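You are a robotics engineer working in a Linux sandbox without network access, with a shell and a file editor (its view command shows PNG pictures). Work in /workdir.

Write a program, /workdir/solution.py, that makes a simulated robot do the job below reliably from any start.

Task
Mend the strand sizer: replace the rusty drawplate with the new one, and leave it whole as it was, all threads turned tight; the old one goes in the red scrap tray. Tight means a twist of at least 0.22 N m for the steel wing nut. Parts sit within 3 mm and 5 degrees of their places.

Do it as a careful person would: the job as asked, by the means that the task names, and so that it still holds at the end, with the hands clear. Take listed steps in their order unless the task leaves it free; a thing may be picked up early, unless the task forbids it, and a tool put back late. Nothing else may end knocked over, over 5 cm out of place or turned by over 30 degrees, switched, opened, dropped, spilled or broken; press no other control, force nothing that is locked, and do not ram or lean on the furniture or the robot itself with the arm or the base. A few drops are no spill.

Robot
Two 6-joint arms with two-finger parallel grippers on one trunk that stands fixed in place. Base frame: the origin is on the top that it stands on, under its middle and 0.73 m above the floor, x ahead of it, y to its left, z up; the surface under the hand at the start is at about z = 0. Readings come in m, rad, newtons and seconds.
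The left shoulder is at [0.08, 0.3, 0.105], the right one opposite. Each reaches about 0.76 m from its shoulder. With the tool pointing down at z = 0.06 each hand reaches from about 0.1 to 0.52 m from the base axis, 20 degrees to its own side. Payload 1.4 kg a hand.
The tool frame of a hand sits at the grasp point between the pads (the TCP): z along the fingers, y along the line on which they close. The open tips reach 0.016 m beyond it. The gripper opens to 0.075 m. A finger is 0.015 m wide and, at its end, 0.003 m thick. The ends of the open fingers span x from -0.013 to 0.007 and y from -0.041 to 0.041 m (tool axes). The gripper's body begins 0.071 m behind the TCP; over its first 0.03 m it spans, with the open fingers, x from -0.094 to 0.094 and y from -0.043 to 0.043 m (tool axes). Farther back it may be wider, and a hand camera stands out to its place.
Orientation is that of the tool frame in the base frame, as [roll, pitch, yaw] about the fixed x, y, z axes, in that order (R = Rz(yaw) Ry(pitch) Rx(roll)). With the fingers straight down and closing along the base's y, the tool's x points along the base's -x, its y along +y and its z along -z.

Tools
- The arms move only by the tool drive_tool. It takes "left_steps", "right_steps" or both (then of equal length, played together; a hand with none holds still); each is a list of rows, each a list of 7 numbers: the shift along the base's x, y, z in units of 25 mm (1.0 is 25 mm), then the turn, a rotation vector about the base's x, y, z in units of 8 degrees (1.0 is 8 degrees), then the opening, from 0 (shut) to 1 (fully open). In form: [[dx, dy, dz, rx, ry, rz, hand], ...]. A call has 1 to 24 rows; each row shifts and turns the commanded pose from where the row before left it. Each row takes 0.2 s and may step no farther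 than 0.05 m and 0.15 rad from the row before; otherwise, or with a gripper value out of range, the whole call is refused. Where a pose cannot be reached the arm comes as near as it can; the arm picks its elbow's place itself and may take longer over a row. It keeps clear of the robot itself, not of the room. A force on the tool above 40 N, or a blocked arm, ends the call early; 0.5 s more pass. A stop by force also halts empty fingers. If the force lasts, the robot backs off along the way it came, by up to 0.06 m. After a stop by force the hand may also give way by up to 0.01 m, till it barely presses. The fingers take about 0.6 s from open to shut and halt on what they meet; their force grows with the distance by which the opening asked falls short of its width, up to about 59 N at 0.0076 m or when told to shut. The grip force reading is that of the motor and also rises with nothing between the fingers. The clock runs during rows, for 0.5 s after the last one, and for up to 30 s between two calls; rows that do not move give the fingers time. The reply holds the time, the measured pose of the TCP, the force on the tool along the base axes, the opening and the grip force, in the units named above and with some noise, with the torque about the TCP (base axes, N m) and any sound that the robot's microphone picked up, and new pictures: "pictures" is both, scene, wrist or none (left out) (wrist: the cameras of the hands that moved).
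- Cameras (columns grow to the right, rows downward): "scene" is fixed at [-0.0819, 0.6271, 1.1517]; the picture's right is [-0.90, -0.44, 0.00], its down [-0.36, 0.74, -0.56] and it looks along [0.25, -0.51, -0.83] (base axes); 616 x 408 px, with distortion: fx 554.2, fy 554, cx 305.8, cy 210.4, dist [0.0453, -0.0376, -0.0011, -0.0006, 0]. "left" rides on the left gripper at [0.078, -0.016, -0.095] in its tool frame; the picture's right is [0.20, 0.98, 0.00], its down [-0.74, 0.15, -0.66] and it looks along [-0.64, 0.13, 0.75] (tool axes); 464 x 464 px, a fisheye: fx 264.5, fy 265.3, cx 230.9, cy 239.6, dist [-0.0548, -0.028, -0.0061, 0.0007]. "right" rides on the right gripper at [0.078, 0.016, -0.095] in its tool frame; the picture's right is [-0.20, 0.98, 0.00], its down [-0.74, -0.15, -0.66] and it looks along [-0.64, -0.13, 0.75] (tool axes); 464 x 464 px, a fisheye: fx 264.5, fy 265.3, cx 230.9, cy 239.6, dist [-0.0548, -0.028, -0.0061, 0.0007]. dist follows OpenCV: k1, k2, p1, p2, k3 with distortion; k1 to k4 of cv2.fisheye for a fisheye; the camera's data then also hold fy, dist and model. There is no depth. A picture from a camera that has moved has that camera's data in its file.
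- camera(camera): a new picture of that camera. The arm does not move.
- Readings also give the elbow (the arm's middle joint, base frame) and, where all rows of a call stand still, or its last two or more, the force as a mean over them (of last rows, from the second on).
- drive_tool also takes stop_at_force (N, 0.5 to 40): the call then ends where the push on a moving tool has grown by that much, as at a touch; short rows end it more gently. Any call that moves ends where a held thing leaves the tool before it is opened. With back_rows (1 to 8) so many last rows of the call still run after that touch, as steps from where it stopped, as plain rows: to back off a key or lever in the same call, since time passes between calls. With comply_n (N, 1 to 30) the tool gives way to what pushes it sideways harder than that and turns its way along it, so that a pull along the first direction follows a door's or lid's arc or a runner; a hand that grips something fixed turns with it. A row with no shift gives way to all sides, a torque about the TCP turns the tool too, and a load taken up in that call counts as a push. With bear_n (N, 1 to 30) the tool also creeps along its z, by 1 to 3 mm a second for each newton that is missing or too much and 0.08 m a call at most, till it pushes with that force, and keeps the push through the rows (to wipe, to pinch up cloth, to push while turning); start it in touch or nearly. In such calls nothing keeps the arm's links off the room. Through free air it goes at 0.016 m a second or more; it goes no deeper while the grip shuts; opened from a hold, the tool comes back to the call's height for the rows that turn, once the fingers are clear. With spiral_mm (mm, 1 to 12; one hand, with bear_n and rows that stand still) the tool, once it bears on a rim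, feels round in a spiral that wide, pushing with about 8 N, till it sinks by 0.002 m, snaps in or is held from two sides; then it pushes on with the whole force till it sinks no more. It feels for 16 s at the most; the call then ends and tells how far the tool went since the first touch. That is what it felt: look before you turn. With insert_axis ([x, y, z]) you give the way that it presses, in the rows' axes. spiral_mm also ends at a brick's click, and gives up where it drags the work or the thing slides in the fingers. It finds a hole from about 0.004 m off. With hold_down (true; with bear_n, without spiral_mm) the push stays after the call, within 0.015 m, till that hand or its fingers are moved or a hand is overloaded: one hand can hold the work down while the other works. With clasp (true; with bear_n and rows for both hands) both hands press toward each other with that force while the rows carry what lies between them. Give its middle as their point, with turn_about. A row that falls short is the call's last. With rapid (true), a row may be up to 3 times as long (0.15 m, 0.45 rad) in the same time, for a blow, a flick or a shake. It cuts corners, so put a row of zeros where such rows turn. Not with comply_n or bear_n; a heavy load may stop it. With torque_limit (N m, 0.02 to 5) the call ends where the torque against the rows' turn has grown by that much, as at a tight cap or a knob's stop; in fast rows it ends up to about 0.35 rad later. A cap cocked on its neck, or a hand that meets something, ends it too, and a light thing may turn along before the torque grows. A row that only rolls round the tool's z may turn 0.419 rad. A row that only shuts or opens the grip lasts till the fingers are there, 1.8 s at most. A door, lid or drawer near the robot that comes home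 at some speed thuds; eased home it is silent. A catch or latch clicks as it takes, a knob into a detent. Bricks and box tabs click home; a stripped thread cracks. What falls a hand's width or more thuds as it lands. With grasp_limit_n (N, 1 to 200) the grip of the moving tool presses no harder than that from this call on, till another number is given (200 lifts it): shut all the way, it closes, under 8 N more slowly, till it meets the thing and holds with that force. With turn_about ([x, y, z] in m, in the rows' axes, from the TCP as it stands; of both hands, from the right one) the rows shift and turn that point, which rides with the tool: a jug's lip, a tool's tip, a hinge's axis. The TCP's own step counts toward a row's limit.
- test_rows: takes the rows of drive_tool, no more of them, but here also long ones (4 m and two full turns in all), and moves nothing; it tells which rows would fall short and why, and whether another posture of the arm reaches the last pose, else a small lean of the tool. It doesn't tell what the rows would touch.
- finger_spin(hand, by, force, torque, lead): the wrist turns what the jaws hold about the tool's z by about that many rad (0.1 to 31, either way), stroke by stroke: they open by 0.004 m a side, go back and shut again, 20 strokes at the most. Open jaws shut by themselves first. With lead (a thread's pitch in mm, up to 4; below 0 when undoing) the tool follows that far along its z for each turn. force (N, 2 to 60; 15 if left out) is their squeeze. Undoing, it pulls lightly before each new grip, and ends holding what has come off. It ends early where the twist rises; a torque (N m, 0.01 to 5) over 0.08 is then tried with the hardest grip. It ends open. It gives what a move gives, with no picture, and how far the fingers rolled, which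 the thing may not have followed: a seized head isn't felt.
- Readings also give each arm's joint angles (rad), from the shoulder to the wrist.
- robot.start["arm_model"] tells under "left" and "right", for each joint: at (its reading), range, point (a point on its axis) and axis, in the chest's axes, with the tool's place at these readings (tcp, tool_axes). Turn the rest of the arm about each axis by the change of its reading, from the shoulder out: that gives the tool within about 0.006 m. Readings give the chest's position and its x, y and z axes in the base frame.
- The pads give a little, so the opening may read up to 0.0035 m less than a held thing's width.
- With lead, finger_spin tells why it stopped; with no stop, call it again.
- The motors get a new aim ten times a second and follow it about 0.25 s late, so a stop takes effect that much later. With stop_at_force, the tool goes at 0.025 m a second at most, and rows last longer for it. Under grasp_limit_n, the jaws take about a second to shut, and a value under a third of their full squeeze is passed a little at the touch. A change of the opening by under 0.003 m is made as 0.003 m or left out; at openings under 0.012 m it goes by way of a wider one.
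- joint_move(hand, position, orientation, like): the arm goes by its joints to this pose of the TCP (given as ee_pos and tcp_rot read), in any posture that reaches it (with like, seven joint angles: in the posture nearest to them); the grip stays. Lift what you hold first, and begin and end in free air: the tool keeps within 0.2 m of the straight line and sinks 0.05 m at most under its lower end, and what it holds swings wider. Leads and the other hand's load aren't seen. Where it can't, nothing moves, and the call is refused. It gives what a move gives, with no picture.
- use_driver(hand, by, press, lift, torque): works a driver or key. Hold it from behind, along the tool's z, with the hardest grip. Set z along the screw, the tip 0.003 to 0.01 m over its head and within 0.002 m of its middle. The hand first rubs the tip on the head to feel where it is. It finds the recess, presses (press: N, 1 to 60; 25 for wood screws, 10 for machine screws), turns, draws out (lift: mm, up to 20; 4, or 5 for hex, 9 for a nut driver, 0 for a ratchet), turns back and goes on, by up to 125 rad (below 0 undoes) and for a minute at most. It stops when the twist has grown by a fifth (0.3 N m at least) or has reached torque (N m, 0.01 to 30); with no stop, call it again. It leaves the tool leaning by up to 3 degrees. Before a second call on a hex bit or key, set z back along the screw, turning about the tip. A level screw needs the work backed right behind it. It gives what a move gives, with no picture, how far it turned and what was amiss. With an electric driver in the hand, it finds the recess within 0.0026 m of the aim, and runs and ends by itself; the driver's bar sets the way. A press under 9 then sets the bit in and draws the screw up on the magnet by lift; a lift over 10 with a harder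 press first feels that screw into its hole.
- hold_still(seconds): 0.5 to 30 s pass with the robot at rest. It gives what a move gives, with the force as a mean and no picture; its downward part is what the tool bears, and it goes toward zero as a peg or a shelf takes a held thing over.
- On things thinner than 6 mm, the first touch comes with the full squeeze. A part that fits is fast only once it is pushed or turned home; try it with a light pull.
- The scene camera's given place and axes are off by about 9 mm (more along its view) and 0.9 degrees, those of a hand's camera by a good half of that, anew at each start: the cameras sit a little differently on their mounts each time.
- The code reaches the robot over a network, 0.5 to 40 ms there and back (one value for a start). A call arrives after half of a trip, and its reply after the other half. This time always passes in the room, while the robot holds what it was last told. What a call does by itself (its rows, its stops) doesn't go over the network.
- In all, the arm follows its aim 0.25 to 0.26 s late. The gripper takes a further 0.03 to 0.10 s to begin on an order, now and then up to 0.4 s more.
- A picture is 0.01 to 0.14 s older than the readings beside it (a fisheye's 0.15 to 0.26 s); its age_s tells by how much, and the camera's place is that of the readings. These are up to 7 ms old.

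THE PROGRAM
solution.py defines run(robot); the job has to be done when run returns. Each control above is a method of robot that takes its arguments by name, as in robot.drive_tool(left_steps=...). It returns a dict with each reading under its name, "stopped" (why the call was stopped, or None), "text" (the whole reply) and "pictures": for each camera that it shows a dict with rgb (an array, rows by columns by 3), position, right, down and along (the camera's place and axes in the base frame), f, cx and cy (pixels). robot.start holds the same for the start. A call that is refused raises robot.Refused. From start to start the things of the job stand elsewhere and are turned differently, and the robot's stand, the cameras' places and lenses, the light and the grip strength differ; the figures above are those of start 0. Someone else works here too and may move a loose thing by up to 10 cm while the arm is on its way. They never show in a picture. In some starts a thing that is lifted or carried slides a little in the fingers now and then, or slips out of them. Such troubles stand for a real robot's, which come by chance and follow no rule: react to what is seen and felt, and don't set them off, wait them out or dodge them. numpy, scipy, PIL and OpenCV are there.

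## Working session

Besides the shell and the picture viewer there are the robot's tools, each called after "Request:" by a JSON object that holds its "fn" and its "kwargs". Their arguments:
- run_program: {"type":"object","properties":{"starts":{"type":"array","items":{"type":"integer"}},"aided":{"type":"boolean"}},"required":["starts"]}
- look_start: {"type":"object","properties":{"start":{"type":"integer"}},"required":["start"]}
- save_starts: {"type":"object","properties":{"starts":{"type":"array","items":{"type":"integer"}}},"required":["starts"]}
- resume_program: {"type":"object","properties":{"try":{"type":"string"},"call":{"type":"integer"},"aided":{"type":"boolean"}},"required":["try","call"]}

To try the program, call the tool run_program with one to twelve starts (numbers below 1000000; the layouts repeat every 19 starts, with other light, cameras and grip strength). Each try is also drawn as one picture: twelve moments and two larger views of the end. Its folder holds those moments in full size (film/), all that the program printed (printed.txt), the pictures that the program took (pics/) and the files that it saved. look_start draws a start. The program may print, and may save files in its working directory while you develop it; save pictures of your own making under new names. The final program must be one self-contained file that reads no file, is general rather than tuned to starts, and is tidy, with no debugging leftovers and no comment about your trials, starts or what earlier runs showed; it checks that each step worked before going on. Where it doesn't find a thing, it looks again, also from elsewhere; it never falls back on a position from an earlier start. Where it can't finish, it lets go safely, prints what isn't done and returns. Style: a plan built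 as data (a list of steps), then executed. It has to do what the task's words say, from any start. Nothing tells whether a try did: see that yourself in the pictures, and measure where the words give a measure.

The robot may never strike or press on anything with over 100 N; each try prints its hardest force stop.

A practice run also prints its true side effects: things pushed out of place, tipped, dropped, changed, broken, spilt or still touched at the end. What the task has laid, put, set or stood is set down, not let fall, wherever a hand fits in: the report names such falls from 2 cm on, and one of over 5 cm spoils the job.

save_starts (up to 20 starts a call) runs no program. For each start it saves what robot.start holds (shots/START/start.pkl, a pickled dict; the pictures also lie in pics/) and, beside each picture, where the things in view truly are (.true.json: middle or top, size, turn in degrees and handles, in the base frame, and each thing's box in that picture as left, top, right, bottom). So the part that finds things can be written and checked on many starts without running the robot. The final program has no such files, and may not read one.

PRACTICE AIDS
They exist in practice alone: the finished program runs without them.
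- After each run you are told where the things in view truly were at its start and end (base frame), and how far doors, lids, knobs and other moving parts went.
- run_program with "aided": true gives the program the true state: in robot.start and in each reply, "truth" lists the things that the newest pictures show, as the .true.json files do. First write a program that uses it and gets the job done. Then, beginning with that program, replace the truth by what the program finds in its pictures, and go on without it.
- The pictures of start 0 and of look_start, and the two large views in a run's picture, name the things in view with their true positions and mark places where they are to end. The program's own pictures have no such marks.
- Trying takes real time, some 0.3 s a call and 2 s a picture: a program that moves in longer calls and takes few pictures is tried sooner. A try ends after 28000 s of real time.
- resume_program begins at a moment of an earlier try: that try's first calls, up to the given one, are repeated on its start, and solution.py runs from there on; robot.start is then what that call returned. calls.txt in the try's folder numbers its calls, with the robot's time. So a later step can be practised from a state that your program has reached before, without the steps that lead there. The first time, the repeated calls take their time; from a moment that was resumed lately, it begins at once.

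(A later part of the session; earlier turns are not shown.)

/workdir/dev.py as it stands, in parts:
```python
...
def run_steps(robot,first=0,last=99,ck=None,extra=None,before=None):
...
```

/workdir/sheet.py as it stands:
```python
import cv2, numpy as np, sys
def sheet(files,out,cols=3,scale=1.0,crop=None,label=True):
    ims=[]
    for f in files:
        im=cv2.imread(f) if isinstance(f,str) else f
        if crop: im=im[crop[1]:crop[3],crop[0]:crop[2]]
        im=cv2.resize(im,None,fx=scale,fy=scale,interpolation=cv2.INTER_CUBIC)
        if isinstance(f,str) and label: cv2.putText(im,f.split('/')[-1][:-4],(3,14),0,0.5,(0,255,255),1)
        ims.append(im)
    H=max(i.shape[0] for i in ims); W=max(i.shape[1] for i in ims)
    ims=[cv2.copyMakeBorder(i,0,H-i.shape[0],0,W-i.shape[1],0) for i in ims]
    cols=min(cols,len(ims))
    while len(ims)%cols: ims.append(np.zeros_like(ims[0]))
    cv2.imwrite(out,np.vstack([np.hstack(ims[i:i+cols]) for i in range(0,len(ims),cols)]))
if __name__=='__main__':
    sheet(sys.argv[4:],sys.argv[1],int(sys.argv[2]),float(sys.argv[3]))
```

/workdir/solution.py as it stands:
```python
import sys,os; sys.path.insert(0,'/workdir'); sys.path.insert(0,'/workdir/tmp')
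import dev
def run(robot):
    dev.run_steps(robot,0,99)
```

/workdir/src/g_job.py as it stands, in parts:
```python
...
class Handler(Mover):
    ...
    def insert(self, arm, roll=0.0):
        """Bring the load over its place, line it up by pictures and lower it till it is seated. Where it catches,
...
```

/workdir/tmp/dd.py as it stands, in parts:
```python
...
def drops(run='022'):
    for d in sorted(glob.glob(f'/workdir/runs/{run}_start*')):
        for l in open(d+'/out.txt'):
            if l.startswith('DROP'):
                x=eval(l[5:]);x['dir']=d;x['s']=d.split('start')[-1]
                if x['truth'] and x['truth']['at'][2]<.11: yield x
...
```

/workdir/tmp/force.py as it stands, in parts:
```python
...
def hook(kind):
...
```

```bash
cd /workdir && cat src/f_bench.py
```

```text
from e_arm import *  # dev


# ---------------------------------------------------------------- what is known of the bench

def on_top(shift, turn, rise=0.3 * MM):
    """The doubt of a thing that stands on a level top."""
    return spread(np.array([shift, shift, rise]), np.array([0.2 * DEG, 0.2 * DEG, turn]))


def at_cells(cells, points):
    """The values of a map of the bench under these points."""
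    index = np.round((points[..., :2] + SPAN) / CELL).astype(int).clip(0, len(cells) - 1)
    return cells[index[..., 1], index[..., 0]]


def plain_cells(view):
    """The cells that show nothing but the bench's plain top, and those that show the brighter paper of the leaflet."""
    level, tinted = cv2.GaussianBlur(view.rgb.mean(2), (0, 0), 1.0), np.linalg.norm(view.tint, axis=2)
    near = view.overhead(level * (tinted < 0.13))[np.linalg.norm(GRID, axis=2) < 0.2]
    if (near > 60).sum() < 200:
        return np.zeros((2, *GRID.shape[:2]), bool)
    level /= np.median(near[near > 60])
    ripple = cv2.morphologyEx(level, cv2.MORPH_GRADIENT, np.ones((3, 3), np.uint8))
    masks = (tinted < 0.13) & (level > 0.6) & (level < 1.3) & (ripple < 0.14), (tinted < 0.25) & (level > 1.2)
    close = np.linalg.norm(GRID - view.pose[:3, 3], axis=2) < 2.2 * view.pose[2, 3]
    bare, paper = (view.overhead(mask.astype(np.uint8)) * close for mask in masks)
    return cv2.morphologyEx(bare, cv2.MORPH_OPEN, np.ones((9, 9), np.uint8)) > 0, paper > 0


def patches(view, mask, height):
    """The patches of a mask, laid on a level plane: the middle, the long axis (as y) and the sides of each."""
    flat = cv2.morphologyEx(view.overhead(mask, height), cv2.MORPH_CLOSE, np.ones((3, 3), np.uint8))
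    for contour in cv2.findContours(flat, cv2.RETR_EXTERNAL, cv2.CHAIN_APPROX_SIMPLE)[0]:
        middle, sides, angle = cv2.minAreaRect(contour)
        yaw = wrap(angle * DEG + (sides[0] > sides[1]) * np.pi / 2, np.pi)
        yield pose([*(np.array(middle) * CELL - SPAN), 0]) @ spin(yaw), (np.sort(sides) + 1) * CELL


def match(view, shape, seen, doubt, others, wide):
    """Fit a shape near a pose in the camera's frame. On a small shape, edges are sought close by only."""
    reaches = (8, 5, 3, 2, 1.5) if np.ptp(shape.corners, axis=0).max() > 0.06 else (4, 3, 2, 1.5)
    return Fit(view, shape, seen @ search([(view, seen, others)], shape, doubt) if wide else seen, doubt, others, reaches)


def sighting(view, shape, place, doubt, others, wide=False):
    """Fit a shape near a pose on the bench. The fit's `found` is the pose at which it is seen."""
    seen = inv(view.pose) @ place
    doubt = doubt + moved_doubt(inv(seen), view.doubt)
    fit = match(view, shape, seen, doubt, view.among(others), wide)
    fit.found = view.pose @ fit.place
    return fit


def best_of(fits, least):
    good = (fit for fit in fits if fit.match >= least and fit.firm >= least / 2 and fit.count >= 15)
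    return max(good, key=lambda fit: fit.match, default=None)


def spot(view, shape, colour, height, size, others=(), least=0.6):
    """Look for a shape anywhere in a picture, starting from the patches of a colour that have about this size."""
    guesses = [(abs(np.log(sides / size)).sum(), place) for place, sides in patches(view, view.coloured(colour), height)
               if 0.45 * size[1] < sides[1] < 1.6 * size[1] + 0.02 and 0.4 * size[0] < sides[0] < 2.5 * size[0] + 0.02
               and not any(other.colour == colour and other.distance(place[:3, 3]) < 8 * MM for other in others)]
    return best_of((sighting(view, shape, place, on_top(4 * MM + 0.05 * size[1], 6 * DEG), others, wide=True)
                    for _, place in sorted(guesses, key=lambda guess: guess[0])[:3]), least)


class Bench:
    """Where the things are, in the sizer's frame, and which cells of the bench were seen bare."""

    def __init__(self):
        self.sizer, self.robot = Thing("sizer", FRAME + STUDS), Thing("robot", ROBOT, pose())
        self.tray, self.rack = Thing("scrap tray", TRAY, looks=TRAY_HULL), Thing("plate rack", RACK)
        self.leaflet = Thing("leaflet", LEAFLET)
        parts = [nut("right wing nut", -STUD_Y), nut("left wing nut", STUD_Y), collar("right collar", -STUD_Y),
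                 collar("left collar", STUD_Y), bar("clamp bar"), plate("rusty plate", OLD_PLATE, (0, -25, 25)),
                 plate("new plate", NEW_PLATE, (-38, 38, 0))]
        self.parts = {part.name: part for part in parts}
        self.new = self.parts["new plate"]
        self.new.place, self.new.mounted, self.racked = None, False, True
        self.bare, self.shunned = np.zeros(GRID.shape[:2], bool), []

    def things(self, *but):
        things = [self.sizer, self.tray, self.rack, self.leaflet, *self.parts.values()] if self.sizer.place is not None else []
        return [thing for thing in things if thing.place is not None and thing not in but]

    def forget(self, part):
        """From now on, a part's place is not known. Tells the one that it had."""
        place, part.place, part.mounted = part.place, None, False
        part.last_known = carry(place, part.middle)
        self.racked &= part is not self.new
        return place

    def landmark(self):
        """The sizer with the parts on it that cannot turn, as one shape, and all other things."""
        fixed = [part for part in self.parts.values() if part.mounted and part.pieces is not NUT]
        pieces = [piece for part in fixed for piece in placed(part.pieces, part.place)]
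        return Shape(*self.sizer.pieces, *pieces), self.things(self.sizer, *fixed)

    def clearances(self, points, *but):
        """How close each point comes to the things on the bench."""
        return np.min([thing.distance(points) for thing in [self.robot, *self.things()] if thing not in but], axis=0)

    def clearance(self, points, *but):
        return self.clearances(points, *but).min()

    def charted(self):
        """The cells of which it is known what stands there."""
        near = [thing.distance(GRID + EZ * thing.low[0, 2]) < 30 * MM for thing in self.things() if thing.place[2, 3] < 0.01]
        return np.any([cv2.dilate(self.bare.astype(np.uint8), np.ones((5, 5), np.uint8)), *near], axis=0)

    def elbow_room(self, reserved):
        """How far each cell is from all that is not bare bench, or too close to a loose part."""
        free = self.bare & (self.robot.distance(GRID) > 15 * MM)
        for at in self.shunned:
            free &= np.linalg.norm(GRID - at, axis=2) > 0.03
        for thing in self.things() + reserved:
            if thing.place[2, 3] < 0.01:
                free &= thing.distance(GRID) > (30 * MM if isinstance(thing, Part) else 5 * MM)
        return cv2.distanceTransform(free.astype(np.uint8), cv2.DIST_L2, 5) * CELL

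    # ---- seeing

    @staticmethod
    def know_fingers(arm, view):
        """Learn from the fingers in a picture how the camera sits on the hand."""
        hand, doubt = arm.expect(arm.hand_at)
        fit = match(view, fingers(arm.gap), hand, doubt, [(PALM, hand)], np.trace(doubt[:3, :3]) > (2 * MM) ** 2)
        if fit.match > 0.6:
            arm.learn(arm.hand_at, fit)

    def look(self, arm, just_gripped=False):
        """Take a hand picture, and learn from it where the hand is and how it holds its load."""
        view = arm.picture()
        if arm.gap > 0.07:
            self.know_fingers(arm, view)
        view.blinds = [(fingers(arm.gap), arm.hand), (PALM, arm.hand)]
        view.pose, view.doubt = arm.expect(arm.camera_at)
        if arm.load:
            self.feel_plate(arm, view, just_gripped) if arm.load.thin else self.feel(arm, view)
            view.blinds.append((arm.load.shape, arm.hand @ arm.held))
        if self.sizer.place is not None:
            self.locate(arm, view)
            self.bare |= plain_cells(view)[0]
        return view

    def locate(self, arm, view):
        shape, others = self.landmark()
        unsure = np.trace(view.doubt[:3, :3]) > (4 * MM) ** 2
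        for wide in (True,) if unsure else (False, True):
            fit = sighting(view, shape, pose(), spread(0.5 * MM, 0.2 * DEG), others, wide)
            view.located = fit.match > 0.6 and fit.count > 80
            if view.located:
                arm.learn(lambda state: inv(arm.camera_at(state)), fit)
                view.pose, view.doubt = arm.expect(arm.camera_at)
            if view.located or len(fit.outline.points) < 100:
                return

    def feel(self, arm, view):
        """See how the load sits in the fingers: as it did, or a little aside, or else slid down and swung."""
        part, seen = arm.load, arm.hand @ arm.held
        others = view.among(self.things())
        for slid, (along, down, swing) in enumerate([(0.7, 0.25, 0.7), (1.5, 0.5, 1), (1.5, 4, 6)]):
            doubt = spread(np.array([along, 0.4, down]) * MM, np.array([0.5, swing, 4 if part.round else 0.7]) * DEG)
            doubt = moved_doubt(pose(turn=inv(arm.held)), doubt)
            fit = best_of((match(view, part.shape, seen @ spin(turn), doubt, others, slid) for turn in part.wobble),
                          part.likeness)
            view.felt = fit is not None and (slid or np.linalg.norm((fit.place - seen)[:3, 3]) < 1.6 * MM)
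            if view.felt:
                arm.held = inv(arm.hand) @ fit.place
                return

    def feel_plate(self, arm, view, just_gripped):
        """A held plate shows only its edge, and a slide looks much like a shift sideways. So the first picture tells
        how it sits between the pads, and later on it can only have slid or swung in its own plane."""
        shape, others = self.looks(arm.load, arm.tool @ arm.held), view.among(self.things())

        def fit(shift, turn, wide, swing=0):
            held = pose(turn=rot(EY * swing * DEG)) @ arm.held
            doubt = moved_doubt(inv(held), spread(np.array(shift) * MM, np.array(turn) * DEG))
            return match(view, shape, arm.hand @ held, doubt, others, wide)

        if just_gripped:
            least, fits = 50, [fit((1.5, 0.6, 0.3), (0.8, 0.5, 0.8), True)]
        else:
            still = fit((0.3, 0.05, 0.3), (0.08, 0.3, 0.08), False)
            least, swings = max(1.7 * still.count, 90), (0, -18, 18, -36, 36) if still.match < 0.6 else ()
            fits = [fit((1.5, 0.05, 4), (0.08, 6, 0.08), True, swing) for swing in swings]
        best = max(fits, key=lambda fit: fit.count, default=None)
        view.felt = (0 if just_gripped else still.count, [fit.count for fit in fits])  # dev
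        if best and best.count > least:
            arm.held = inv(arm.hand) @ best.place

    def find_leaflet(self, views):
        """Find the foot of the standing leaflet: a strip of paper with bare bench before it and at its ends."""
        tally = sum(paper * 1.0 - bare for bare, paper in map(plain_cells, views)).clip(-1, 1).astype(np.float32)
        best, (depth, width) = 1.2, LEAFLET_FOOT
        reach = np.arange(-104, 105) * CELL
        for yaw in np.arange(0, 360, 3) * DEG:
            x, y, _ = np.moveaxis(carry(spin(-yaw), np.stack(np.meshgrid(reach, reach, [0]), -1)[:, :, 0]), -1, 0)
            foot = (abs(y) < width) & (abs(x - 0.02) < 0.02)
            rim = (abs(y) < width + 0.03) & (abs(x - 0.005) < 0.035) & ~foot
            score = cv2.filter2D(tally, -1, foot / foot.sum() - rim / rim.sum(), borderType=cv2.BORDER_CONSTANT)
            if score.max() > best:
                best = score.max()
                self.leaflet.place = pose(GRID.reshape(-1, 3)[score.argmax()]) @ spin(yaw) @ pose(EX * depth)

    def looks(self, thing, place):
        return NEW_PLATE_STANDING if thing is self.new and abs(place[2, 0]) < 0.3 else thing.looks

    def outfit(self, thing):
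        """What to look for to find a thing, and what else is about: the rack and its plate count as one."""
        if self.racked and thing in (self.rack, self.new):
            return self.rack, Shape(*RACK, *placed(NEW_PLATE_STANDING.pieces, RACKED)), self.things(self.rack, self.new)
        return thing, self.looks(thing, thing.place), self.things(thing)

    def note(self, thing, fit):
        if fit:
            thing.place = upright(fit.found) if slant(fit.found) < 3 * DEG else fit.found
            if thing.pieces is NUT and abs(thing.lowest(thing.place)) < 6 * MM:
                # A nut hardly shows how far off it is, but it lies on the bench.
                ray = carry(thing.place, thing.middle) - fit.outline.view.pose[:3, 3]
                thing.place = shifted(thing.place, -ray * thing.lowest(thing.place) / ray[2])
            if self.racked and thing is self.rack:
                turned = self.new.place is not None and self.new.place[:3, 0] @ thing.place[:3, 0] < 0
                self.new.place = thing.place @ RACKED @ spin(np.pi * turned)
        return fit is not None

    def follow(self, view, thing):
        """Look for a thing about where it was."""
        thing, shape, others = self.outfit(thing)
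        for wide in (False, True):
            doubt = thing.doubt(thing.place, *((8 * MM, 6 * DEG, 3 * MM) if wide else (2 * MM, 2 * DEG, MM)))
            fits = (sighting(view, shape, thing.place @ spin(turn), doubt, others, wide) for turn in thing.wobble)
            if self.note(thing, best_of(fits, thing.likeness)):
                return True
        return False

    def find(self, views, thing):
        """Look for a thing anywhere in some pictures."""
        thing, shape, others = self.outfit(thing)
        fits = (spot(view, shape, thing.colour, 0.6 * thing.size[2], np.sort(thing.size[:2]), others, 0.4) for view in views)
        fits = [fit for fit in fits if fit and fit.match > 0.6 and fit.count > 90]
        return self.note(thing, max(fits, key=lambda fit: fit.firm * fit.match * fit.count, default=None))

    def seated(self, view, part, seat, play=0.5 * MM):
        """Whether a part is seen to sit in a seat, which leaves it some play along its length."""
        doubt, shape = spread([0.5 * MM, play, 2 * MM], np.array([1.5, 1.5, 1]) * DEG), self.looks(part, seat)
        fits = [sighting(view, shape if part.thin else part.shape, seat, doubt, self.things(part), wide) for wide in (False, True)]
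        fits = [fit for fit in fits if fit.match > 0.7 and fit.count > 25
                and (abs(carry(inv(seat) @ fit.found, part.points) - part.points) < (3 * MM, 2 * MM + 3 * play, 3 * MM)).all()]
        return self.note(part, max(fits, key=lambda fit: fit.match, default=None))

    def follow_nut(self, view, part, turns=range(0, 180, 10)):
        """See how a nut stands on its stud."""
        doubt = on_top(0.3 * MM, 5 * DEG, 2 * MM)
        fit = best_of((sighting(view, part.shape, part.place @ spin(turn * DEG), doubt, self.things(part)) for turn in turns), part.likeness)
        if fit:
            part.place = pose([*part.home[:2, 3], fit.found[2, 3]], upright(fit.found))
        return fit is not None

    # ---- looking for a part that has slipped or was moved

    def expected(self, view):
        """What each second pixel should show: the point, how far it is, and its colour (-1 for the bench)."""
        pixels = np.stack(np.meshgrid(*[np.arange(0, count, 2.0) for count in view.size]), axis=-1)
        rays, things = view.rays(pixels.reshape(-1, 2)), view.among([self.robot, *self.things()])
        depth, colour = np.hstack([cast(things, some) for some in np.array_split(rays, 12)])
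        ways = rays @ view.pose[:3, :3].T
        floor = view.pose[2, 3] / np.maximum(-ways[:, 2], 1e-3)
        colour, depth = np.where(floor < depth, -1, colour), np.minimum(depth, floor)
        colour[~view.shows(pixels).ravel() | (-ways[:, 2] < 0.55)] = COLOURS.index("black")
        return [values.reshape(pixels.shape[:2] + values.shape[1:])
                for values in (view.pose[:3, 3] + ways * depth[:, None], depth, colour)]

    def oddities(self, view, part):
        """Where a picture shows something that could be this part, and no known thing: areas and points."""
        points, depth, colour = self.expected(view)

        def within(codes, margin):
            return cv2.erode(np.isin(colour, codes).astype(np.uint8), np.ones((margin, margin), np.uint8))

        others = [COLOURS.index(name) for name in ("wood", "green", "red") if name != part.colour]
        if part.colour == "steel":
            grey = cv2.erode((np.linalg.norm(view.tint, axis=2) < 0.2).astype(np.uint8), np.ones((3, 3), np.uint8))
            edges = cv2.morphologyEx(np.log(view.smooth.mean(2) + 20), cv2.MORPH_GRADIENT, np.ones((3, 3), np.uint8))
            odd = grey[::2, ::2] * (((edges[::2, ::2] - 0.09) / 0.1).clip(0, 1) * within([-1], 5) + within(others, 3))
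            odd *= (colour != -1) | at_cells(self.charted(), points)
        else:
            odd = view.coloured(part.colour)[::2, ::2] * within([-1, *others], 3)
        area = odd * (2 * depth / view.focal[0]) ** 2 * (abs(points) < 0.45).all(-1)
        points, area, found = points[area > 0], area[area > 0], []
        while len(area) and len(found) < 3:
            seeds = points[::1 + len(points) // 300]
            near = np.linalg.norm((seeds[:, None] - points)[..., :2], axis=2) < 0.6 * part.size.max()
            near = near[(near @ area).argmax()]
            middle = np.average(points[near], 0, area[near])
            found.append((area[near].sum(), np.r_[middle[:2], np.median(points[near, 2])]))
            points, area = points[~near], area[~near]
        return [(size, at) for size, at in found if size > (8 * MM) ** 2]

    def tops(self, at, reach):
        """The heights of the level tops near a point on which something could lie."""
        around = at + np.array(box(*[(-reach, 0, reach)] * 2, [0]))
        heights = np.zeros(len(around))
        for thing in self.things(self.leaflet):
            inside = carry(inv(thing.place), around)[:, None, :2]
            under = ((inside > thing.low[:, :2]) & (inside < thing.high[:, :2])).all(2)
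            under &= (thing.high - thing.low)[:, :2].min(1) > 10 * MM
            heights = np.maximum(heights, (under * (thing.high[:, 2] + thing.place[2, 3])).max(1) * (thing.place[2, 2] > 0.99))
        return np.unique(heights.round(3))

    def guesses(self, part, at):
        """The poses in which a part could lie near a point."""
        return [pose([*at[:2], height]) @ spin(yaw * DEG) @ part.laid(turn)
                for height in self.tops(at, 0.08 * part.size.max() + 2 * MM)
                for turn, period in part.rests for yaw in range(0, period, 12)]

    def possible(self, part, place):
        """Whether a part at this pose would not be sunk into the bench or into another thing."""
        points = carry(place, part.points)
        sunk = [thing.shape.holds(carry(inv(thing.place), points), 3 * MM) for thing in self.things(part, self.leaflet)]
        return part.lowest(place) > -6 * MM and np.any(sunk, axis=0).mean() < 0.15

    def identify(self, views, part, guesses):
        """Find out from close pictures whether a part lies near one of these poses."""
        step = max(part.size.max() / 40, MM)
        others = [thing for thing in self.things(part) if thing.distance(guesses[0][:3, 3]) < part.size.max()]
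        shifts, ranking = np.array(box(*[np.arange(-10, 11) * step] * 2, [0])), []
        for guess in guesses if views else ():
            places = np.tile(guess, (len(shifts), 1, 1))
            places[:, :3, 3] += shifts
            lines = [Outline(view, part.looks, inv(view.pose) @ guess, view.among(others), 150) for view in views]
            score = sum((likeness(line, inv(line.view.pose) @ places, 1.5 * step / MM)
                         for line in lines if len(line.points) > 20), np.zeros(len(places))) / len(views)
            ranking.append((score.max(), places[score.argmax()]))
        best, found = 0, None
        for score, place in sorted(ranking, key=lambda guess: -guess[0])[:6 if part.round else 4]:
            if not part.round:
                sights = [(view, inv(view.pose) @ place, view.among(others)) for view in views]
                place = place @ search(sights, part.looks, part.doubt(place, 2 * step, 5 * DEG, 3 * step, 9 * DEG), 7, 600)
            doubt = part.doubt(place, 1.5 * MM, 5 * DEG, MM, 2 * DEG)
            fits = [sighting(view, part.looks, place, doubt, self.things(part)) for view in views]
            seen = np.mean([min(fit.match, 3 * fit.firm) for fit in fits if len(fit.outline.points) > 20] or 0)
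            print('      guess', round(score, 2), np.round([(fit.match, fit.firm, fit.count) for fit in fits], 2).tolist(), (place[:3, 3] / MM).round(), np.degrees(np.arccos(place[2, 2].clip(-1, 1))).round()) if DEBUG else 0  # dev
            fit = max(fits, key=lambda fit: fit.match * fit.count)
            if seen > 0.3 + 0.25 * part.likeness and seen + score > best and self.possible(part, fit.found):
                best, found = seen + score, fit
        self.last = best, found  # dev
        return self.note(part, found)
DEBUG = False  # dev
```

```bash
cd /workdir && grep -h "^== 7" runs/027_start1*/out.txt; cat runs/027_start126/printed.txt | tail; cat show.sh; cat build.py; cat src/head.txt
```

```text
== 7 put_on new plate call 262 t=446.6 real 1270
== 7 put_on new plate call 254 t=482.6 real 1314
== 7 put_on new plate call 257 t=432.5 real 1240
== 7 put_on new plate call 254 t=441.7 real 1228
== 7 put_on new plate call 256 t=470.6 real 1264
== 7 put_on new plate call 248 t=429.4 real 1217
== 7 put_on new plate call 252 t=471.9 real 1259
== 7 put_on new plate call 248 t=405.1 real 1121
== 7 put_on new plate call 254 t=457.3 real 1259
== 7 put_on new plate call 256 t=428.8 real 1189
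== 7 put_on new plate call 249 t=426.5 real 1202
== 7 put_on new plate call 252 t=457.9 real 1251
#!/bin/bash
# show.sh rundir [from-pattern [to-pattern]]
sed -n "/${2:-==}/,/${3:-^real}/p" runs/$1/out.txt | grep -v 'File\|\^\^\|~~~' | sed "s/[\"']stopped in row \([0-9]*\) [^:]*: the force on the tool changed.*/touch \1/; s/  */ /g; s/\[ /[/g; s/ \]/]/g" | cut -c1-190
"""concatenate src/*.py into solution.py"""
import glob,sys
HEAD=open('src/head.txt').read()
parts=[]
for f in sorted(glob.glob('src/[a-z]_*.py')):
    parts.append(''.join(l for l in open(f) if not l.rstrip().endswith('# dev')).strip('\n')+'\n')
open(sys.argv[1] if len(sys.argv)>1 else 'solution.py','w').write(HEAD+'\n'+'\n\n'.join(parts))
"""Mend the strand sizer: swap its rusty drawplate for the new one, and put the old one in the scrap tray.

The job is the list PLAN at the end of this file. Things are found by fitting simple solids to the edges in the
hand cameras' pictures. The sizer serves as a landmark, from which each arm learns how far off its readings are.
"""
```

```bash
cd /workdir && grep -H "^== 7" runs/027_start126/out.txt && cat > solution.py <<'EOF'
import sys,os; sys.path.insert(0,'/workdir'); sys.path.insert(0,'/workdir/tmp')
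import dev, drops
def run(robot):
    dev.run_steps(robot,7,8,ck='027_start126',before=drops.hook({7:'drop'},1))
EOF
sed -n 1,5p runs/027_start126/calls.txt; sed -n 254,259p runs/027_start126/calls.txt
```

```text
runs/027_start126/out.txt:== 7 put_on new plate call 256 t=470.6 real 1264
1 2.6 s drive_tool
2 4.5 s drive_tool
3 5.5 s drive_tool
4 7.4 s drive_tool
5 7.4 s camera
254 469.1 s drive_tool
255 470.6 s drive_tool
256 470.6 s camera
257 475.2 s drive_tool
258 478.2 s drive_tool
259 482.4 s drive_tool
```

Request:
{"fn": "resume_program", "kwargs": {"try": "027_start126", "call": 256, "aided": true}}

```text
start 126: the program ran to its end; ended at 700 s after 168 calls; force stops 0; side effects: none; picture: runs/028_start126/film.png
truly, at the start (base frame, m): new drawplate middle [0.23, -0.29, 0.034], turned -90.0 degrees; green clamp bar middle [0.23, -0.04, 0.088], turned -90.0 degrees; brass collar middle [0.23, 0.034, 0.103], turned -90.0 degrees; brass collar middle [0.23, -0.114, 0.103], turned -90.0 degrees; steel wing nut middle [0.23, 0.034, 0.122], turned -90.0 degrees; steel wing nut middle [0.23, -0.114, 0.122], turned -90.0 degrees; rusty drawplate middle [0.23, -0.04, 0.052], turned -90.0 degrees; sizer scrap top [0.25, 0.22, 0.004], turned -90.0 degrees; leaflet middle [0.49, -0.154, 0.133], turned -70.0 degrees; red scrap tray middle [0.25, 0.22, 0.015], turned -90.0 degrees; narrow key stave middle [0.335, 0.72, 0.073], turned 180.0 degrees
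truly, at the end (base frame, m):
```

```bash
cd /workdir && ./show.sh 028_start126 | cut -c1-170 | grep -v "^ *felt" | head -230
```

```text
== 7 put_on new plate call 256 t=0 real 0
 choose #256 t=0 new plate right [0. 0. 50.] w 3/24 makeshift 0.00 lean 0 roll 86
 go #258 t=476.4 tool [40.58 372.98 165.16] roll -1 lag [-0.3 2.8 0.3] F [1.8 0.3 0.8] Tz -0.02 gap 75.0
 go #260 t=481.6 tool [2.34 -249.27 84.7] roll 86 lag [1.8 1.2 -2.3] F [0.2 -0.6 1.2] Tz 0.00 gap 54.6
 look 262 right tool [2.24 -249.95 83.77] located False jump [0. 0. 0. 0. 0. 0.]
 follow #262 t=482.6 new plate True [-0.15 -250.93 6.4 -0. -0. -0.03]
 settle #263 t=483.7 miss 1.5 tool [0.77 -249.73 86.75] roll 86 lag [2.6 1.7 -3.2] F [0.3 0.4 -0.5] Tz 0.04 gap 23.7
 look 265 right tool [-1.78 -251.37 59.87] located False jump [0. 0. 0. 0. 0. 0.]
 follow #265 t=485.4 new plate True [-0.51 -250.74 6.3 -0. 0. 0.04]
 settle #266 t=486.5 miss 0.4 tool [-0.39 -250.9 55.93] roll 86 lag [1.1 1.1 -1.9] F [0.3 0.3 0.5] Tz -0.05 gap 23.7
 grip #267 t=487.7 tool [-0.39 -251. 55.93] roll 86 lag [1.1 1. -1.9] F [-0.3 0.4 -0.] Tz 0.01 gap 1.9
 look 268 right tool [-0.39 -251. 55.93] located False jump [0. 0. 0. 0. 0. 0.]
 look 270 right tool [0.15 -251.43 81.39] located False jump [0. 0. 0. 0. 0. 0.]
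 truth [('drawplate', 0, -250, 59, -90.0, 0)]
 lift #270 t=490.1 tool [0.15 -251.43 81.39] roll 86 lag [1.6 0.6 -2.5] F [0.1 -0.2 -2.] Tz -0.03 gap 1.9
LET GO new plate row 5
 ! 272 ['heard: thud']
Trouble: the new plate has slipped out of the fingers
 go #276 t=505.3 tool [41.8 -139.79 158.64] roll -55 lag [1.3 1.1 -1.4] F [-1.3 -1.6 -1.] Tz 0.05 gap 20.0
 look 278 right tool [42.14 -140.38 158.8] located True jump [0.34 0.09 0.46 0. -0.13 -0.04]
 truth [('drawplate', -18, -320, 19, 40.0, 104)]
 go #279 t=509.0 tool [41.1 -120. 157.21] roll 0 lag [2.2 1.1 -2.6] F [-0.8 -0.4 -0.5] Tz -0.03 gap 75.0
 look 280 right tool [41.13 -120.51 157.09] located True jump [0.03 -0.5 -0.12 -0.07 0.01 -0.51]
 truth [('key stave', 105, 760, 73, 180.0, 0)]
 go #281 t=511.7 tool [22.95 -111.41 157.8] roll 57 lag [2. 0.7 -2.2] F [-0.9 -0. -0.5] Tz -0.01 gap 75.0
 look 282 right tool [23.31 -111.78 158.11] located True jump [0.37 -0.37 0.32 0.01 -0.1 -0.39]
 oddities #282 t=511.7 view 278 1819@[-16. -328. 0.] 82@[-13. -105. 22.] 72@[106. 20. 0.]
 oddities #282 t=511.7 view 280 1154@[10. -309. 5.] 153@[-22. -110. 0.]
 oddities #282 t=511.7 view 282 226@[-6. -127. 0.] 119@[0. 116. 22.]
 go #284 t=520.8 tool [-12.4 -348.87 99.33] roll -54 lag [1. -0.6 -0.6] F [0.4 0.6 1.] Tz 0.01 gap 75.0
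 look 285 right tool [-12.4 -348.86 99.33] located False jump [0. 0.01 -0. -0. -0. 0.]
 go #286 t=523.2 tool [4.32 -336.05 97.64] roll -0 lag [1.5 0.4 -2.4] F [-1. 0.7 -0.3] Tz 0.00 gap 75.0
 look 287 right tool [4.31 -336.05 97.63] located False jump [-0. 0.01 -0. 0. 0. -0.]
 go #288 t=525.8 tool [2.23 -317.1 99.03] roll 54 lag [1.6 -0.5 -0.9] F [1.3 0.1 -0.3] Tz -0.00 gap 75.0
 look 289 right tool [2.23 -317.1 99.03] located False jump [-0. 0. 0. 0. 0. -0.]
 oddities #289 t=525.8 view 285 2636@[-8. -314. 5.]
 oddities #289 t=525.8 view 287 2474@[-6. -312. 5.] 79@[95. -146. 0.]
 oddities #289 t=525.8 view 289 2817@[-10. -310. 5.] 180@[-47. -124. 0.] 131@[48. -284. 0.]
 identify #289 t=525.8 new plate near [-7.95 -312.19 5.] True merit 1.26 [0.07 -340.96 15.14] tilt 79
 choose #289 t=525.8 new plate right [-10.75 -40.34 27.5] w 55/75 makeshift 2.00 lean 11 roll 55
 go #291 t=542.1 tool [14.92 -300.64 56.97] roll 55 lag [1.2 0.7 -1.3] F [0.2 -1. 0.] Tz -0.00 gap 75.0
 look 293 right tool [14.73 -301.12 56.98] located False jump [-0. 0. 0. 0. 0. -0.]
 follow #293 t=542.8 new plate True [-0.89 -340.42 16.74 -88.18 28.56 97.44]
 settle #294 t=544.4 miss 0.6 tool [14.07 -300.87 59.61] roll 55 lag [1.4 0.3 -1.6] F [0.1 -0.5 -0.8] Tz -0.01 gap 75.0
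 look 296 right tool [10.58 -299.49 42.81] located False jump [-0. 0. 0. 0. 0. -0.]
 follow #296 t=545.6 new plate True [-0.62 -340.08 16.77 -88.23 28.57 97.65]
 settle #297 t=547.2 miss 1.0 tool [11.9 -297.13 40.82] roll 53 lag [1.2 0. -1.1] F [-0.3 -0.3 -0.3] Tz -0.00 gap 75.0
 grip #298 t=548.4 tool [12.3 -297.32 40.32] roll 53 lag [1.6 -0.2 -1.6] F [2.4 0.8 0.2] Tz 0.02 gap 54.7
 look 299 right tool [12.42 -297.04 40.49] located True jump [0.11 0.28 0.18 0.08 -0.03 0.04]
 look 301 right tool [14.41 -297.58 64.7] located True jump [0.79 -0.1 0.09 -0.02 -0.17 -0.]
 truth [('drawplate', -16, -321, 43, 40.0, 104)]
 lift #301 t=550.9 tool [14.41 -297.58 64.7] roll 53 lag [2.8 -0.6 -3.5] F [-0.4 0.3 -1.1] Tz 0.01 gap 54.7
 go #303 t=557.1 tool [22.19 33.73 191.92] roll -57 lag [1.3 -0.9 -2.8] F [1.3 1.7 -0.3] Tz 0.01 gap 54.7
 look 304 right tool [23.3 33.12 192.57] located True jump [1.11 -0.61 0.65 -0.09 -0.34 -0.16]
 truth [('drawplate', -16, 47, 177, -8.0, 136)]
 go #306 t=561.9 tool [-31.15 94.12 219.58] roll 51 lag [-0.1 1.1 0.] F [0.6 0.7 0.8] Tz -0.04 gap 75.0
 look 308 left tool [-30.61 94.63 220.68] located True jump [0.63 0.6 1.18 0.02 -0.28 0.04]
 follow #308 t=563.0 new plate False [-14.55 26.47 159.31 -39.26 30.12 73.57]
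 settle #311 t=566.1 miss 1.0 tool [-30.5 87.41 212.98] roll 52 lag [0.4 2.2 -0.7] F [-0.2 -0. 0.1] Tz 0.02 gap 24.3
 look 312 left tool [-31.01 87.5 213.45] located True jump [-0.51 0.1 0.46 -0.05 0.04 -0.15]
 follow #312 t=566.1 new plate False [-14.55 26.47 159.31 -39.26 30.12 73.57]
 settle #315 t=569.7 miss 0.5 tool [-30.12 63.91 191.51] roll 53 lag [-1.1 2.2 -0.1] F [-0.6 0.5 -0.1] Tz 0.01 gap 24.3
 grip #316 t=570.9 tool [-29.22 65.17 189.56] roll 53 lag [-0.1 3.4 -2.] F [0.8 -0.7 0.2] Tz -0.05 gap 2.1
 go #320 t=578.2 tool [32.79 -295.61 164.59] roll -0 lag [1.4 1.2 -0.3] F [0.3 -0.2 0.] Tz -0.02 gap 66.9
 look 321 left tool [-28.95 65.43 190.2] located True jump [0.27 0.26 0.64 -0.01 -0.13 -0.03]
 truth [('drawplate', -17, 46, 177, -8.0, 135)]
 go #323 t=583.4 tool [-44.41 14.36 138.96] roll -17 lag [0.3 0.9 -0.1] F [-0.5 1.2 -0.3] Tz 0.05 gap 1.9
 look 324 left tool [-45.37 14.33 139.93] located True jump [-0.96 -0.03 0.97 -0.05 0.01 -0.02]
 truth [('drawplate', -46, 3, 113, -89.0, 179)]
 look 326 left tool [-31.21 13.97 92.4] located True jump [-0.62 0.74 -0.6 0.23 0.09 -0.06]
 truth [('drawplate', -30, 2, 66, -89.0, 179)]
 settle #327 t=591.4 miss 1.5 tool [-31.51 14.42 88.01] roll -20 lag [-1.1 0.8 -0.6] F [-0.3 -0.5 -0.5] Tz 0.03 gap 1.9
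 ! 329 [touch 3
 lower #329 t=593.4 above 4.9 tool [-30.15 13.73 78.36] roll -20 lag [0. 0. 0.] F [-0.9 0.6 -0.2] Tz 0.04 gap 1.9
 settle #336 t=598.9 miss 0.4 tool [-30.64 14.96 74.42] roll -21 lag [1.8 -3.2 3.] F [-1.2 1. 4.2] Tz -0.05 gap 7.8
 grip #337 t=600.0 tool [-30.62 15.24 74.09] roll -21 lag [1.8 -2.9 2.6] F [-0. 1.4 4.3] Tz 0.05 gap 1.9
 look 338 left tool [-28.94 14.66 73.5] located True jump [1.69 -0.58 -0.59 -0.22 -0.14 0.12]
 truth [('drawplate', -29, 1, 52, -90.0, 180)]
 look 340 left tool [-30.76 17.22 96.65] located True jump [-0.04 0.64 -1.14 0.11 0.1 0.05]
 truth [('drawplate', -31, 4, 74, -90.0, 179)]
 lift #340 t=602.5 tool [-30.76 17.22 96.65] roll -21 lag [0.1 -1.2 0.4] F [-0. 1.2 -1.3] Tz -0.01 gap 1.9
 square_up #340 t=602.5 tool [-30.76 17.22 96.65] roll -21 lag [0.1 -1.2 0.4] F [-0. 1.2 -1.3] Tz -0.01 gap 1.9
 go #342 t=607.4 tool [-45.84 12.58 140.03] roll -18 lag [-0.3 -0.4 -0.] F [0.7 -2.5 0.8] Tz -0.05 gap 1.9
 look 343 left tool [-44.76 13.24 140.19] located True jump [1.09 0.65 0.17 0.08 -0.09 0.03]
 truth [('drawplate', -47, 0, 117, -90.0, 179)]
 go #344 t=611.8 tool [-1.45 11.88 140.24] roll -25 lag [-0.6 -0.8 0.1] F [-0.6 2.2 -2.6] Tz 0.02 gap 1.9
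 look 345 left tool [-4.78 10.69 139.8] located True jump [-3.33 -1.19 -0.44 0.06 0.16 -0.12]
 truth [('drawplate', -4, -2, 117, -90.0, 179)]
 settle #347 t=613.8 miss 0.8 tool [0.28 12.95 137.14] roll -25 lag [0.4 -0.5 -1.1] F [0. -0.1 -2.3] Tz 0.02 gap 1.9
 look 348 left tool [0.84 13. 136.94] located True jump [0.56 0.05 -0.21 0.01 -0.09 -0.01]
 truth [('drawplate', 1, 0, 114, -90.0, 179)]
 settle #353 t=617.9 miss 0.6 tool [-0.65 13.28 133.44] roll -25 lag [0.4 -0.2 -0.1] F [-0.9 2.7 -3.] Tz -0.04 gap 1.9
 ! 355 [touch 4
 lower #355 t=620.0 above 6.3 tool [-0.2 13.38 129.24] roll -26 lag [0. 0. 0.] F [-1.3 1.2 -2.] Tz 0.04 gap 1.9
 look 357 left tool [0.6 13.18 139.24] located True jump [0.15 -0.27 -0.39 -0.03 -0.01 -0.08]
 truth [('drawplate', 1, 1, 117, -90.0, 179)]
 settle #358 t=626.0 miss 0.9 tool [-1.02 13.26 136.34] roll -25 lag [0. 0.2 -1.2] F [0.5 -1.1 -0.8] Tz 0.02 gap 1.9
 look 359 left tool [-1.15 13.49 136.31] located True jump [-0.13 0.23 -0.03 0.05 0.03 -0.01]
 truth [('drawplate', -1, 1, 114, -90.0, 179)]
 settle #364 t=632.8 miss 0.7 tool [-0.78 13.13 133.41] roll -25 lag [0.1 -0.1 -1.3] F [-1.1 2.9 -2.5] Tz 0.00 gap 1.9
 ! 366 [touch 5
 lower #366 t=635.0 above 6.2 tool [-0.02 14.22 129.07] roll -25 lag [0. 0. 0.] F [-1. 1. -1.1] Tz -0.01 gap 1.9
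 look 368 left tool [0.24 13.43 138.72] located True jump [-0. 0.09 -0.74 0.07 0.04 0.08]
 truth [('drawplate', 0, 1, 117, -90.0, 179)]
 settle #370 t=638.0 miss 0.8 tool [-1.08 14.44 137.11] roll -26 lag [-0.3 -1.6 -1.4] F [0.1 -1.4 -0.7] Tz 0.02 gap 1.9
 look 371 left tool [-1.32 14.45 137.] located True jump [-0.25 0.01 -0.11 0.01 0.04 -0.03]
 truth [('drawplate', -2, 1, 115, -91.0, 179)]
 settle #374 t=640.6 miss 0.5 tool [-0.72 14.36 133.67] roll -26 lag [-1. -1.1 -0.7] F [0.9 -2. 0.2] Tz -0.01 gap 1.9
 ! 376 [touch 4
 lower #376 t=642.7 above 6.5 tool [-0.83 15.16 129.46] roll -26 lag [0. 0. 0.] F [-0.8 2.5 -2.] Tz 0.00 gap 1.9
 look 378 left tool [-0.26 14.44 138.05] located True jump [0.22 -0.17 -0.12 -0.04 -0.03 0.02]
 truth [('drawplate', 0, 2, 116, -90.0, 179)]
 settle #380 t=645.6 miss 0.6 tool [-0.08 11.28 137.07] roll -25 lag [1.6 -1.1 -1.8] F [1.1 -3.5 -0.8] Tz -0.03 gap 1.9
 look 381 left tool [0.39 11.78 136.82] located True jump [0.47 0.51 -0.25 0.12 -0.04 0.08]
 truth [('drawplate', 0, 0, 114, -90.0, 179)]
 settle #383 t=647.7 miss 0.6 tool [-0.61 11.17 134.3] roll -25 lag [1.5 -0.7 -1.1] F [-0.1 1.9 -1.5] Tz -0.02 gap 1.9
 lower #385 t=650.0 above 1.7 tool [-1.44 13.76 124.64] roll -25 lag [0.2 1.6 4.2] F [0.4 1.2 8.3] Tz 0.03 gap 1.9
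Trouble: the new plate does not go in
 go #388 t=653.1 tool [-44.02 12.68 138.72] roll -19 lag [1.3 -0.4 -1.5] F [1.4 -2.5 -1.2] Tz -0.04 gap 1.9
 look 389 left tool [-42.99 12.75 138.38] located True jump [1.04 0.07 -0.34 0.01 -0.11 0.04]
 truth [('drawplate', -45, -1, 116, -90.0, 177)]
 look 391 left tool [-33.61 10.26 97.07] located True jump [-1.8 -0.42 0.18 0. 0.11 -0.02]
 truth [('drawplate', -33, -3, 74, -90.0, 179)]
 settle #392 t=661.1 miss 1.6 tool [-30.78 13.89 91.36] roll -21 lag [0.4 -1.7 -1.9] F [0.3 -2.5 -0.1] Tz 0.01 gap 1.9
 ! 394 [touch 7
 lower #394 t=663.9 above -1.6 tool [-31.52 13.59 75.83] roll -21 lag [0. 0. 0.] F [0.4 -0.3 0.8] Tz 0.01 gap 1.9
 settle #401 t=669.5 miss 0.9 tool [-30.18 15.58 74.67] roll -21 lag [-0.1 0.8 0.4] F [0.2 -2.5 0.9] Tz -0.02 gap 8.0
 grip #402 t=670.6 tool [-30.35 15.68 74.8] roll -21 lag [-0.3 0.9 0.5] F [0.2 -0.5 0.5] Tz 0.03 gap 1.9
 look 403 left tool [-29.23 16.58 73.78] located True jump [1.12 0.91 -1.02 0.1 0.03 0.09]
 truth [('drawplate', -29, 2, 52, -90.0, 180)]
 look 405 left tool [-28.81 15.81 97.29] located True jump [-0.11 -0.06 -0.29 -0.01 0.04 0.01]
 truth [('drawplate', -29, 1, 75, -90.0, 180)]
 lift #405 t=673.7 tool [-28.81 15.81 97.29] roll -21 lag [0.2 0.2 -1.9] F [0.1 0.5 -1.7] Tz 0.01 gap 1.9
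 square_up #405 t=673.7 tool [-28.81 15.81 97.29] roll -21 lag [0.2 0.2 -1.9] F [0.1 0.5 -1.7] Tz 0.01 gap 1.9
 go #407 t=678.4 tool [-44.95 13.77 139.42] roll -19 lag [0.5 -0.7 -1.3] F [1.1 -3.4 0.9] Tz -0.03 gap 1.9
 look 408 left tool [-43.58 13.97 139.24] located True jump [1.37 0.2 -0.18 -0.02 -0.14 0.03]
 truth [('drawplate', -46, -1, 116, -90.0, 179)]
 go #409 t=682.4 tool [0.01 14.39 140.23] roll -25 lag [0.9 0.1 -0.6] F [-1.2 2.8 -1.9] Tz 0.04 gap 1.9
 look 410 left tool [-3.49 13.15 140.19] located True jump [-3.5 -1.24 -0.04 -0. 0.18 -0.04]
 truth [('drawplate', -1, -1, 118, -90.0, 180)]
 settle #413 t=688.5 miss 0.6 tool [-0.43 14.32 137.97] roll -26 lag [0. 0.6 -1.2] F [-0.8 1.6 -2.7] Tz -0.00 gap 1.9
 look 414 left tool [0.6 14.91 138.07] located True jump [1.03 0.59 0.1 0.11 -0.22 0.12]
 truth [('drawplate', 1, 0, 116, -90.0, 180)]
 settle #416 t=690.5 miss 0.4 tool [0.05 14.57 134.79] roll -25 lag [0.8 0.7 0.2] F [0.5 0.2 -0.8] Tz -0.01 gap 1.9
 lower #418 t=692.4 above -1.4 tool [-0.12 14.08 122.19] roll -25 lag [0.8 0.1 -0.9] F [0.4 0.3 -1.1] Tz -0.02 gap 1.9
 ! 420 [touch 6
 lower #420 t=696.5 above -0.9 tool [-1.17 14.97 73.96] roll -25 lag [0. 0. 0.] F [-1.4 1.4 -2.5] Tz -0.01 gap 1.9
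 release #423 t=699.5 tool [-0.67 15.28 103.99] roll -26 lag [0.7 0.4 -0.5] F [-0.1 0.4 0.1] Tz 0.00 gap 24.5
 look 424 left tool [-0.03 15.2 102.88] located True jump [0.64 -0.08 -1.11 -0.02 -0.02 -0.06]
 truth [('drawplate', 0, 1, 52, -90.0, 180)]
 seated #424 t=699.5 new plate True [0.1 0. 23.86 0. -0. -0.44]
real 765.9776229858398 cpu 79.806683369
```

View /workdir/runs/028_start126/film.png

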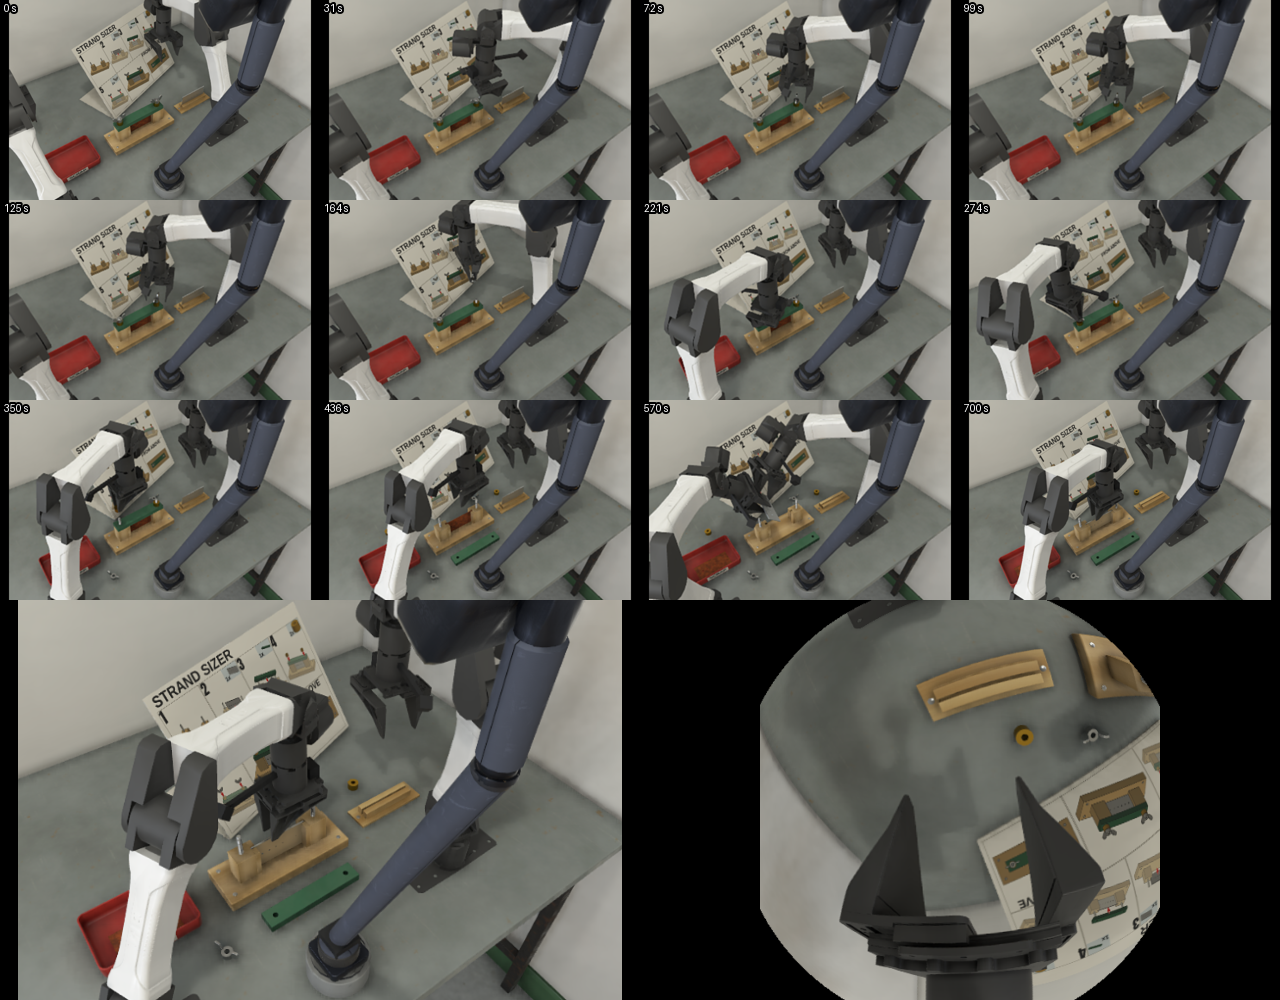

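```bash
cd /workdir && ls runs/028_start126 | head -60; python3 sheet.py tmp/a.png 2 0.8 runs/028_start126/v0293.jpg runs/028_start126/v0304.jpg runs/028_start126/v0308.jpg runs/028_start126/v0312.jpg
```

```text
calls.txt
ck8.pkl
end.pkl
film
film.png
log.pkl
out.txt
pics
printed.txt
solution.py
v0262.jpg
v0265.jpg
v0268.jpg
v0270.jpg
v0278.jpg
v0280.jpg
v0282.jpg
v0285.jpg
v0287.jpg
v0289.jpg
v0293.jpg
v0296.jpg
v0299.jpg
v0301.jpg
v0304.jpg
v0308.jpg
v0312.jpg
v0321.jpg
v0324.jpg
v0326.jpg
v0338.jpg
v0340.jpg
v0343.jpg
v0345.jpg
v0348.jpg
v0357.jpg
v0359.jpg
v0368.jpg
v0371.jpg
v0378.jpg
v0381.jpg
v0389.jpg
v0391.jpg
v0403.jpg
v0405.jpg
v0408.jpg
v0410.jpg
v0414.jpg
v0424.jpg
views
```

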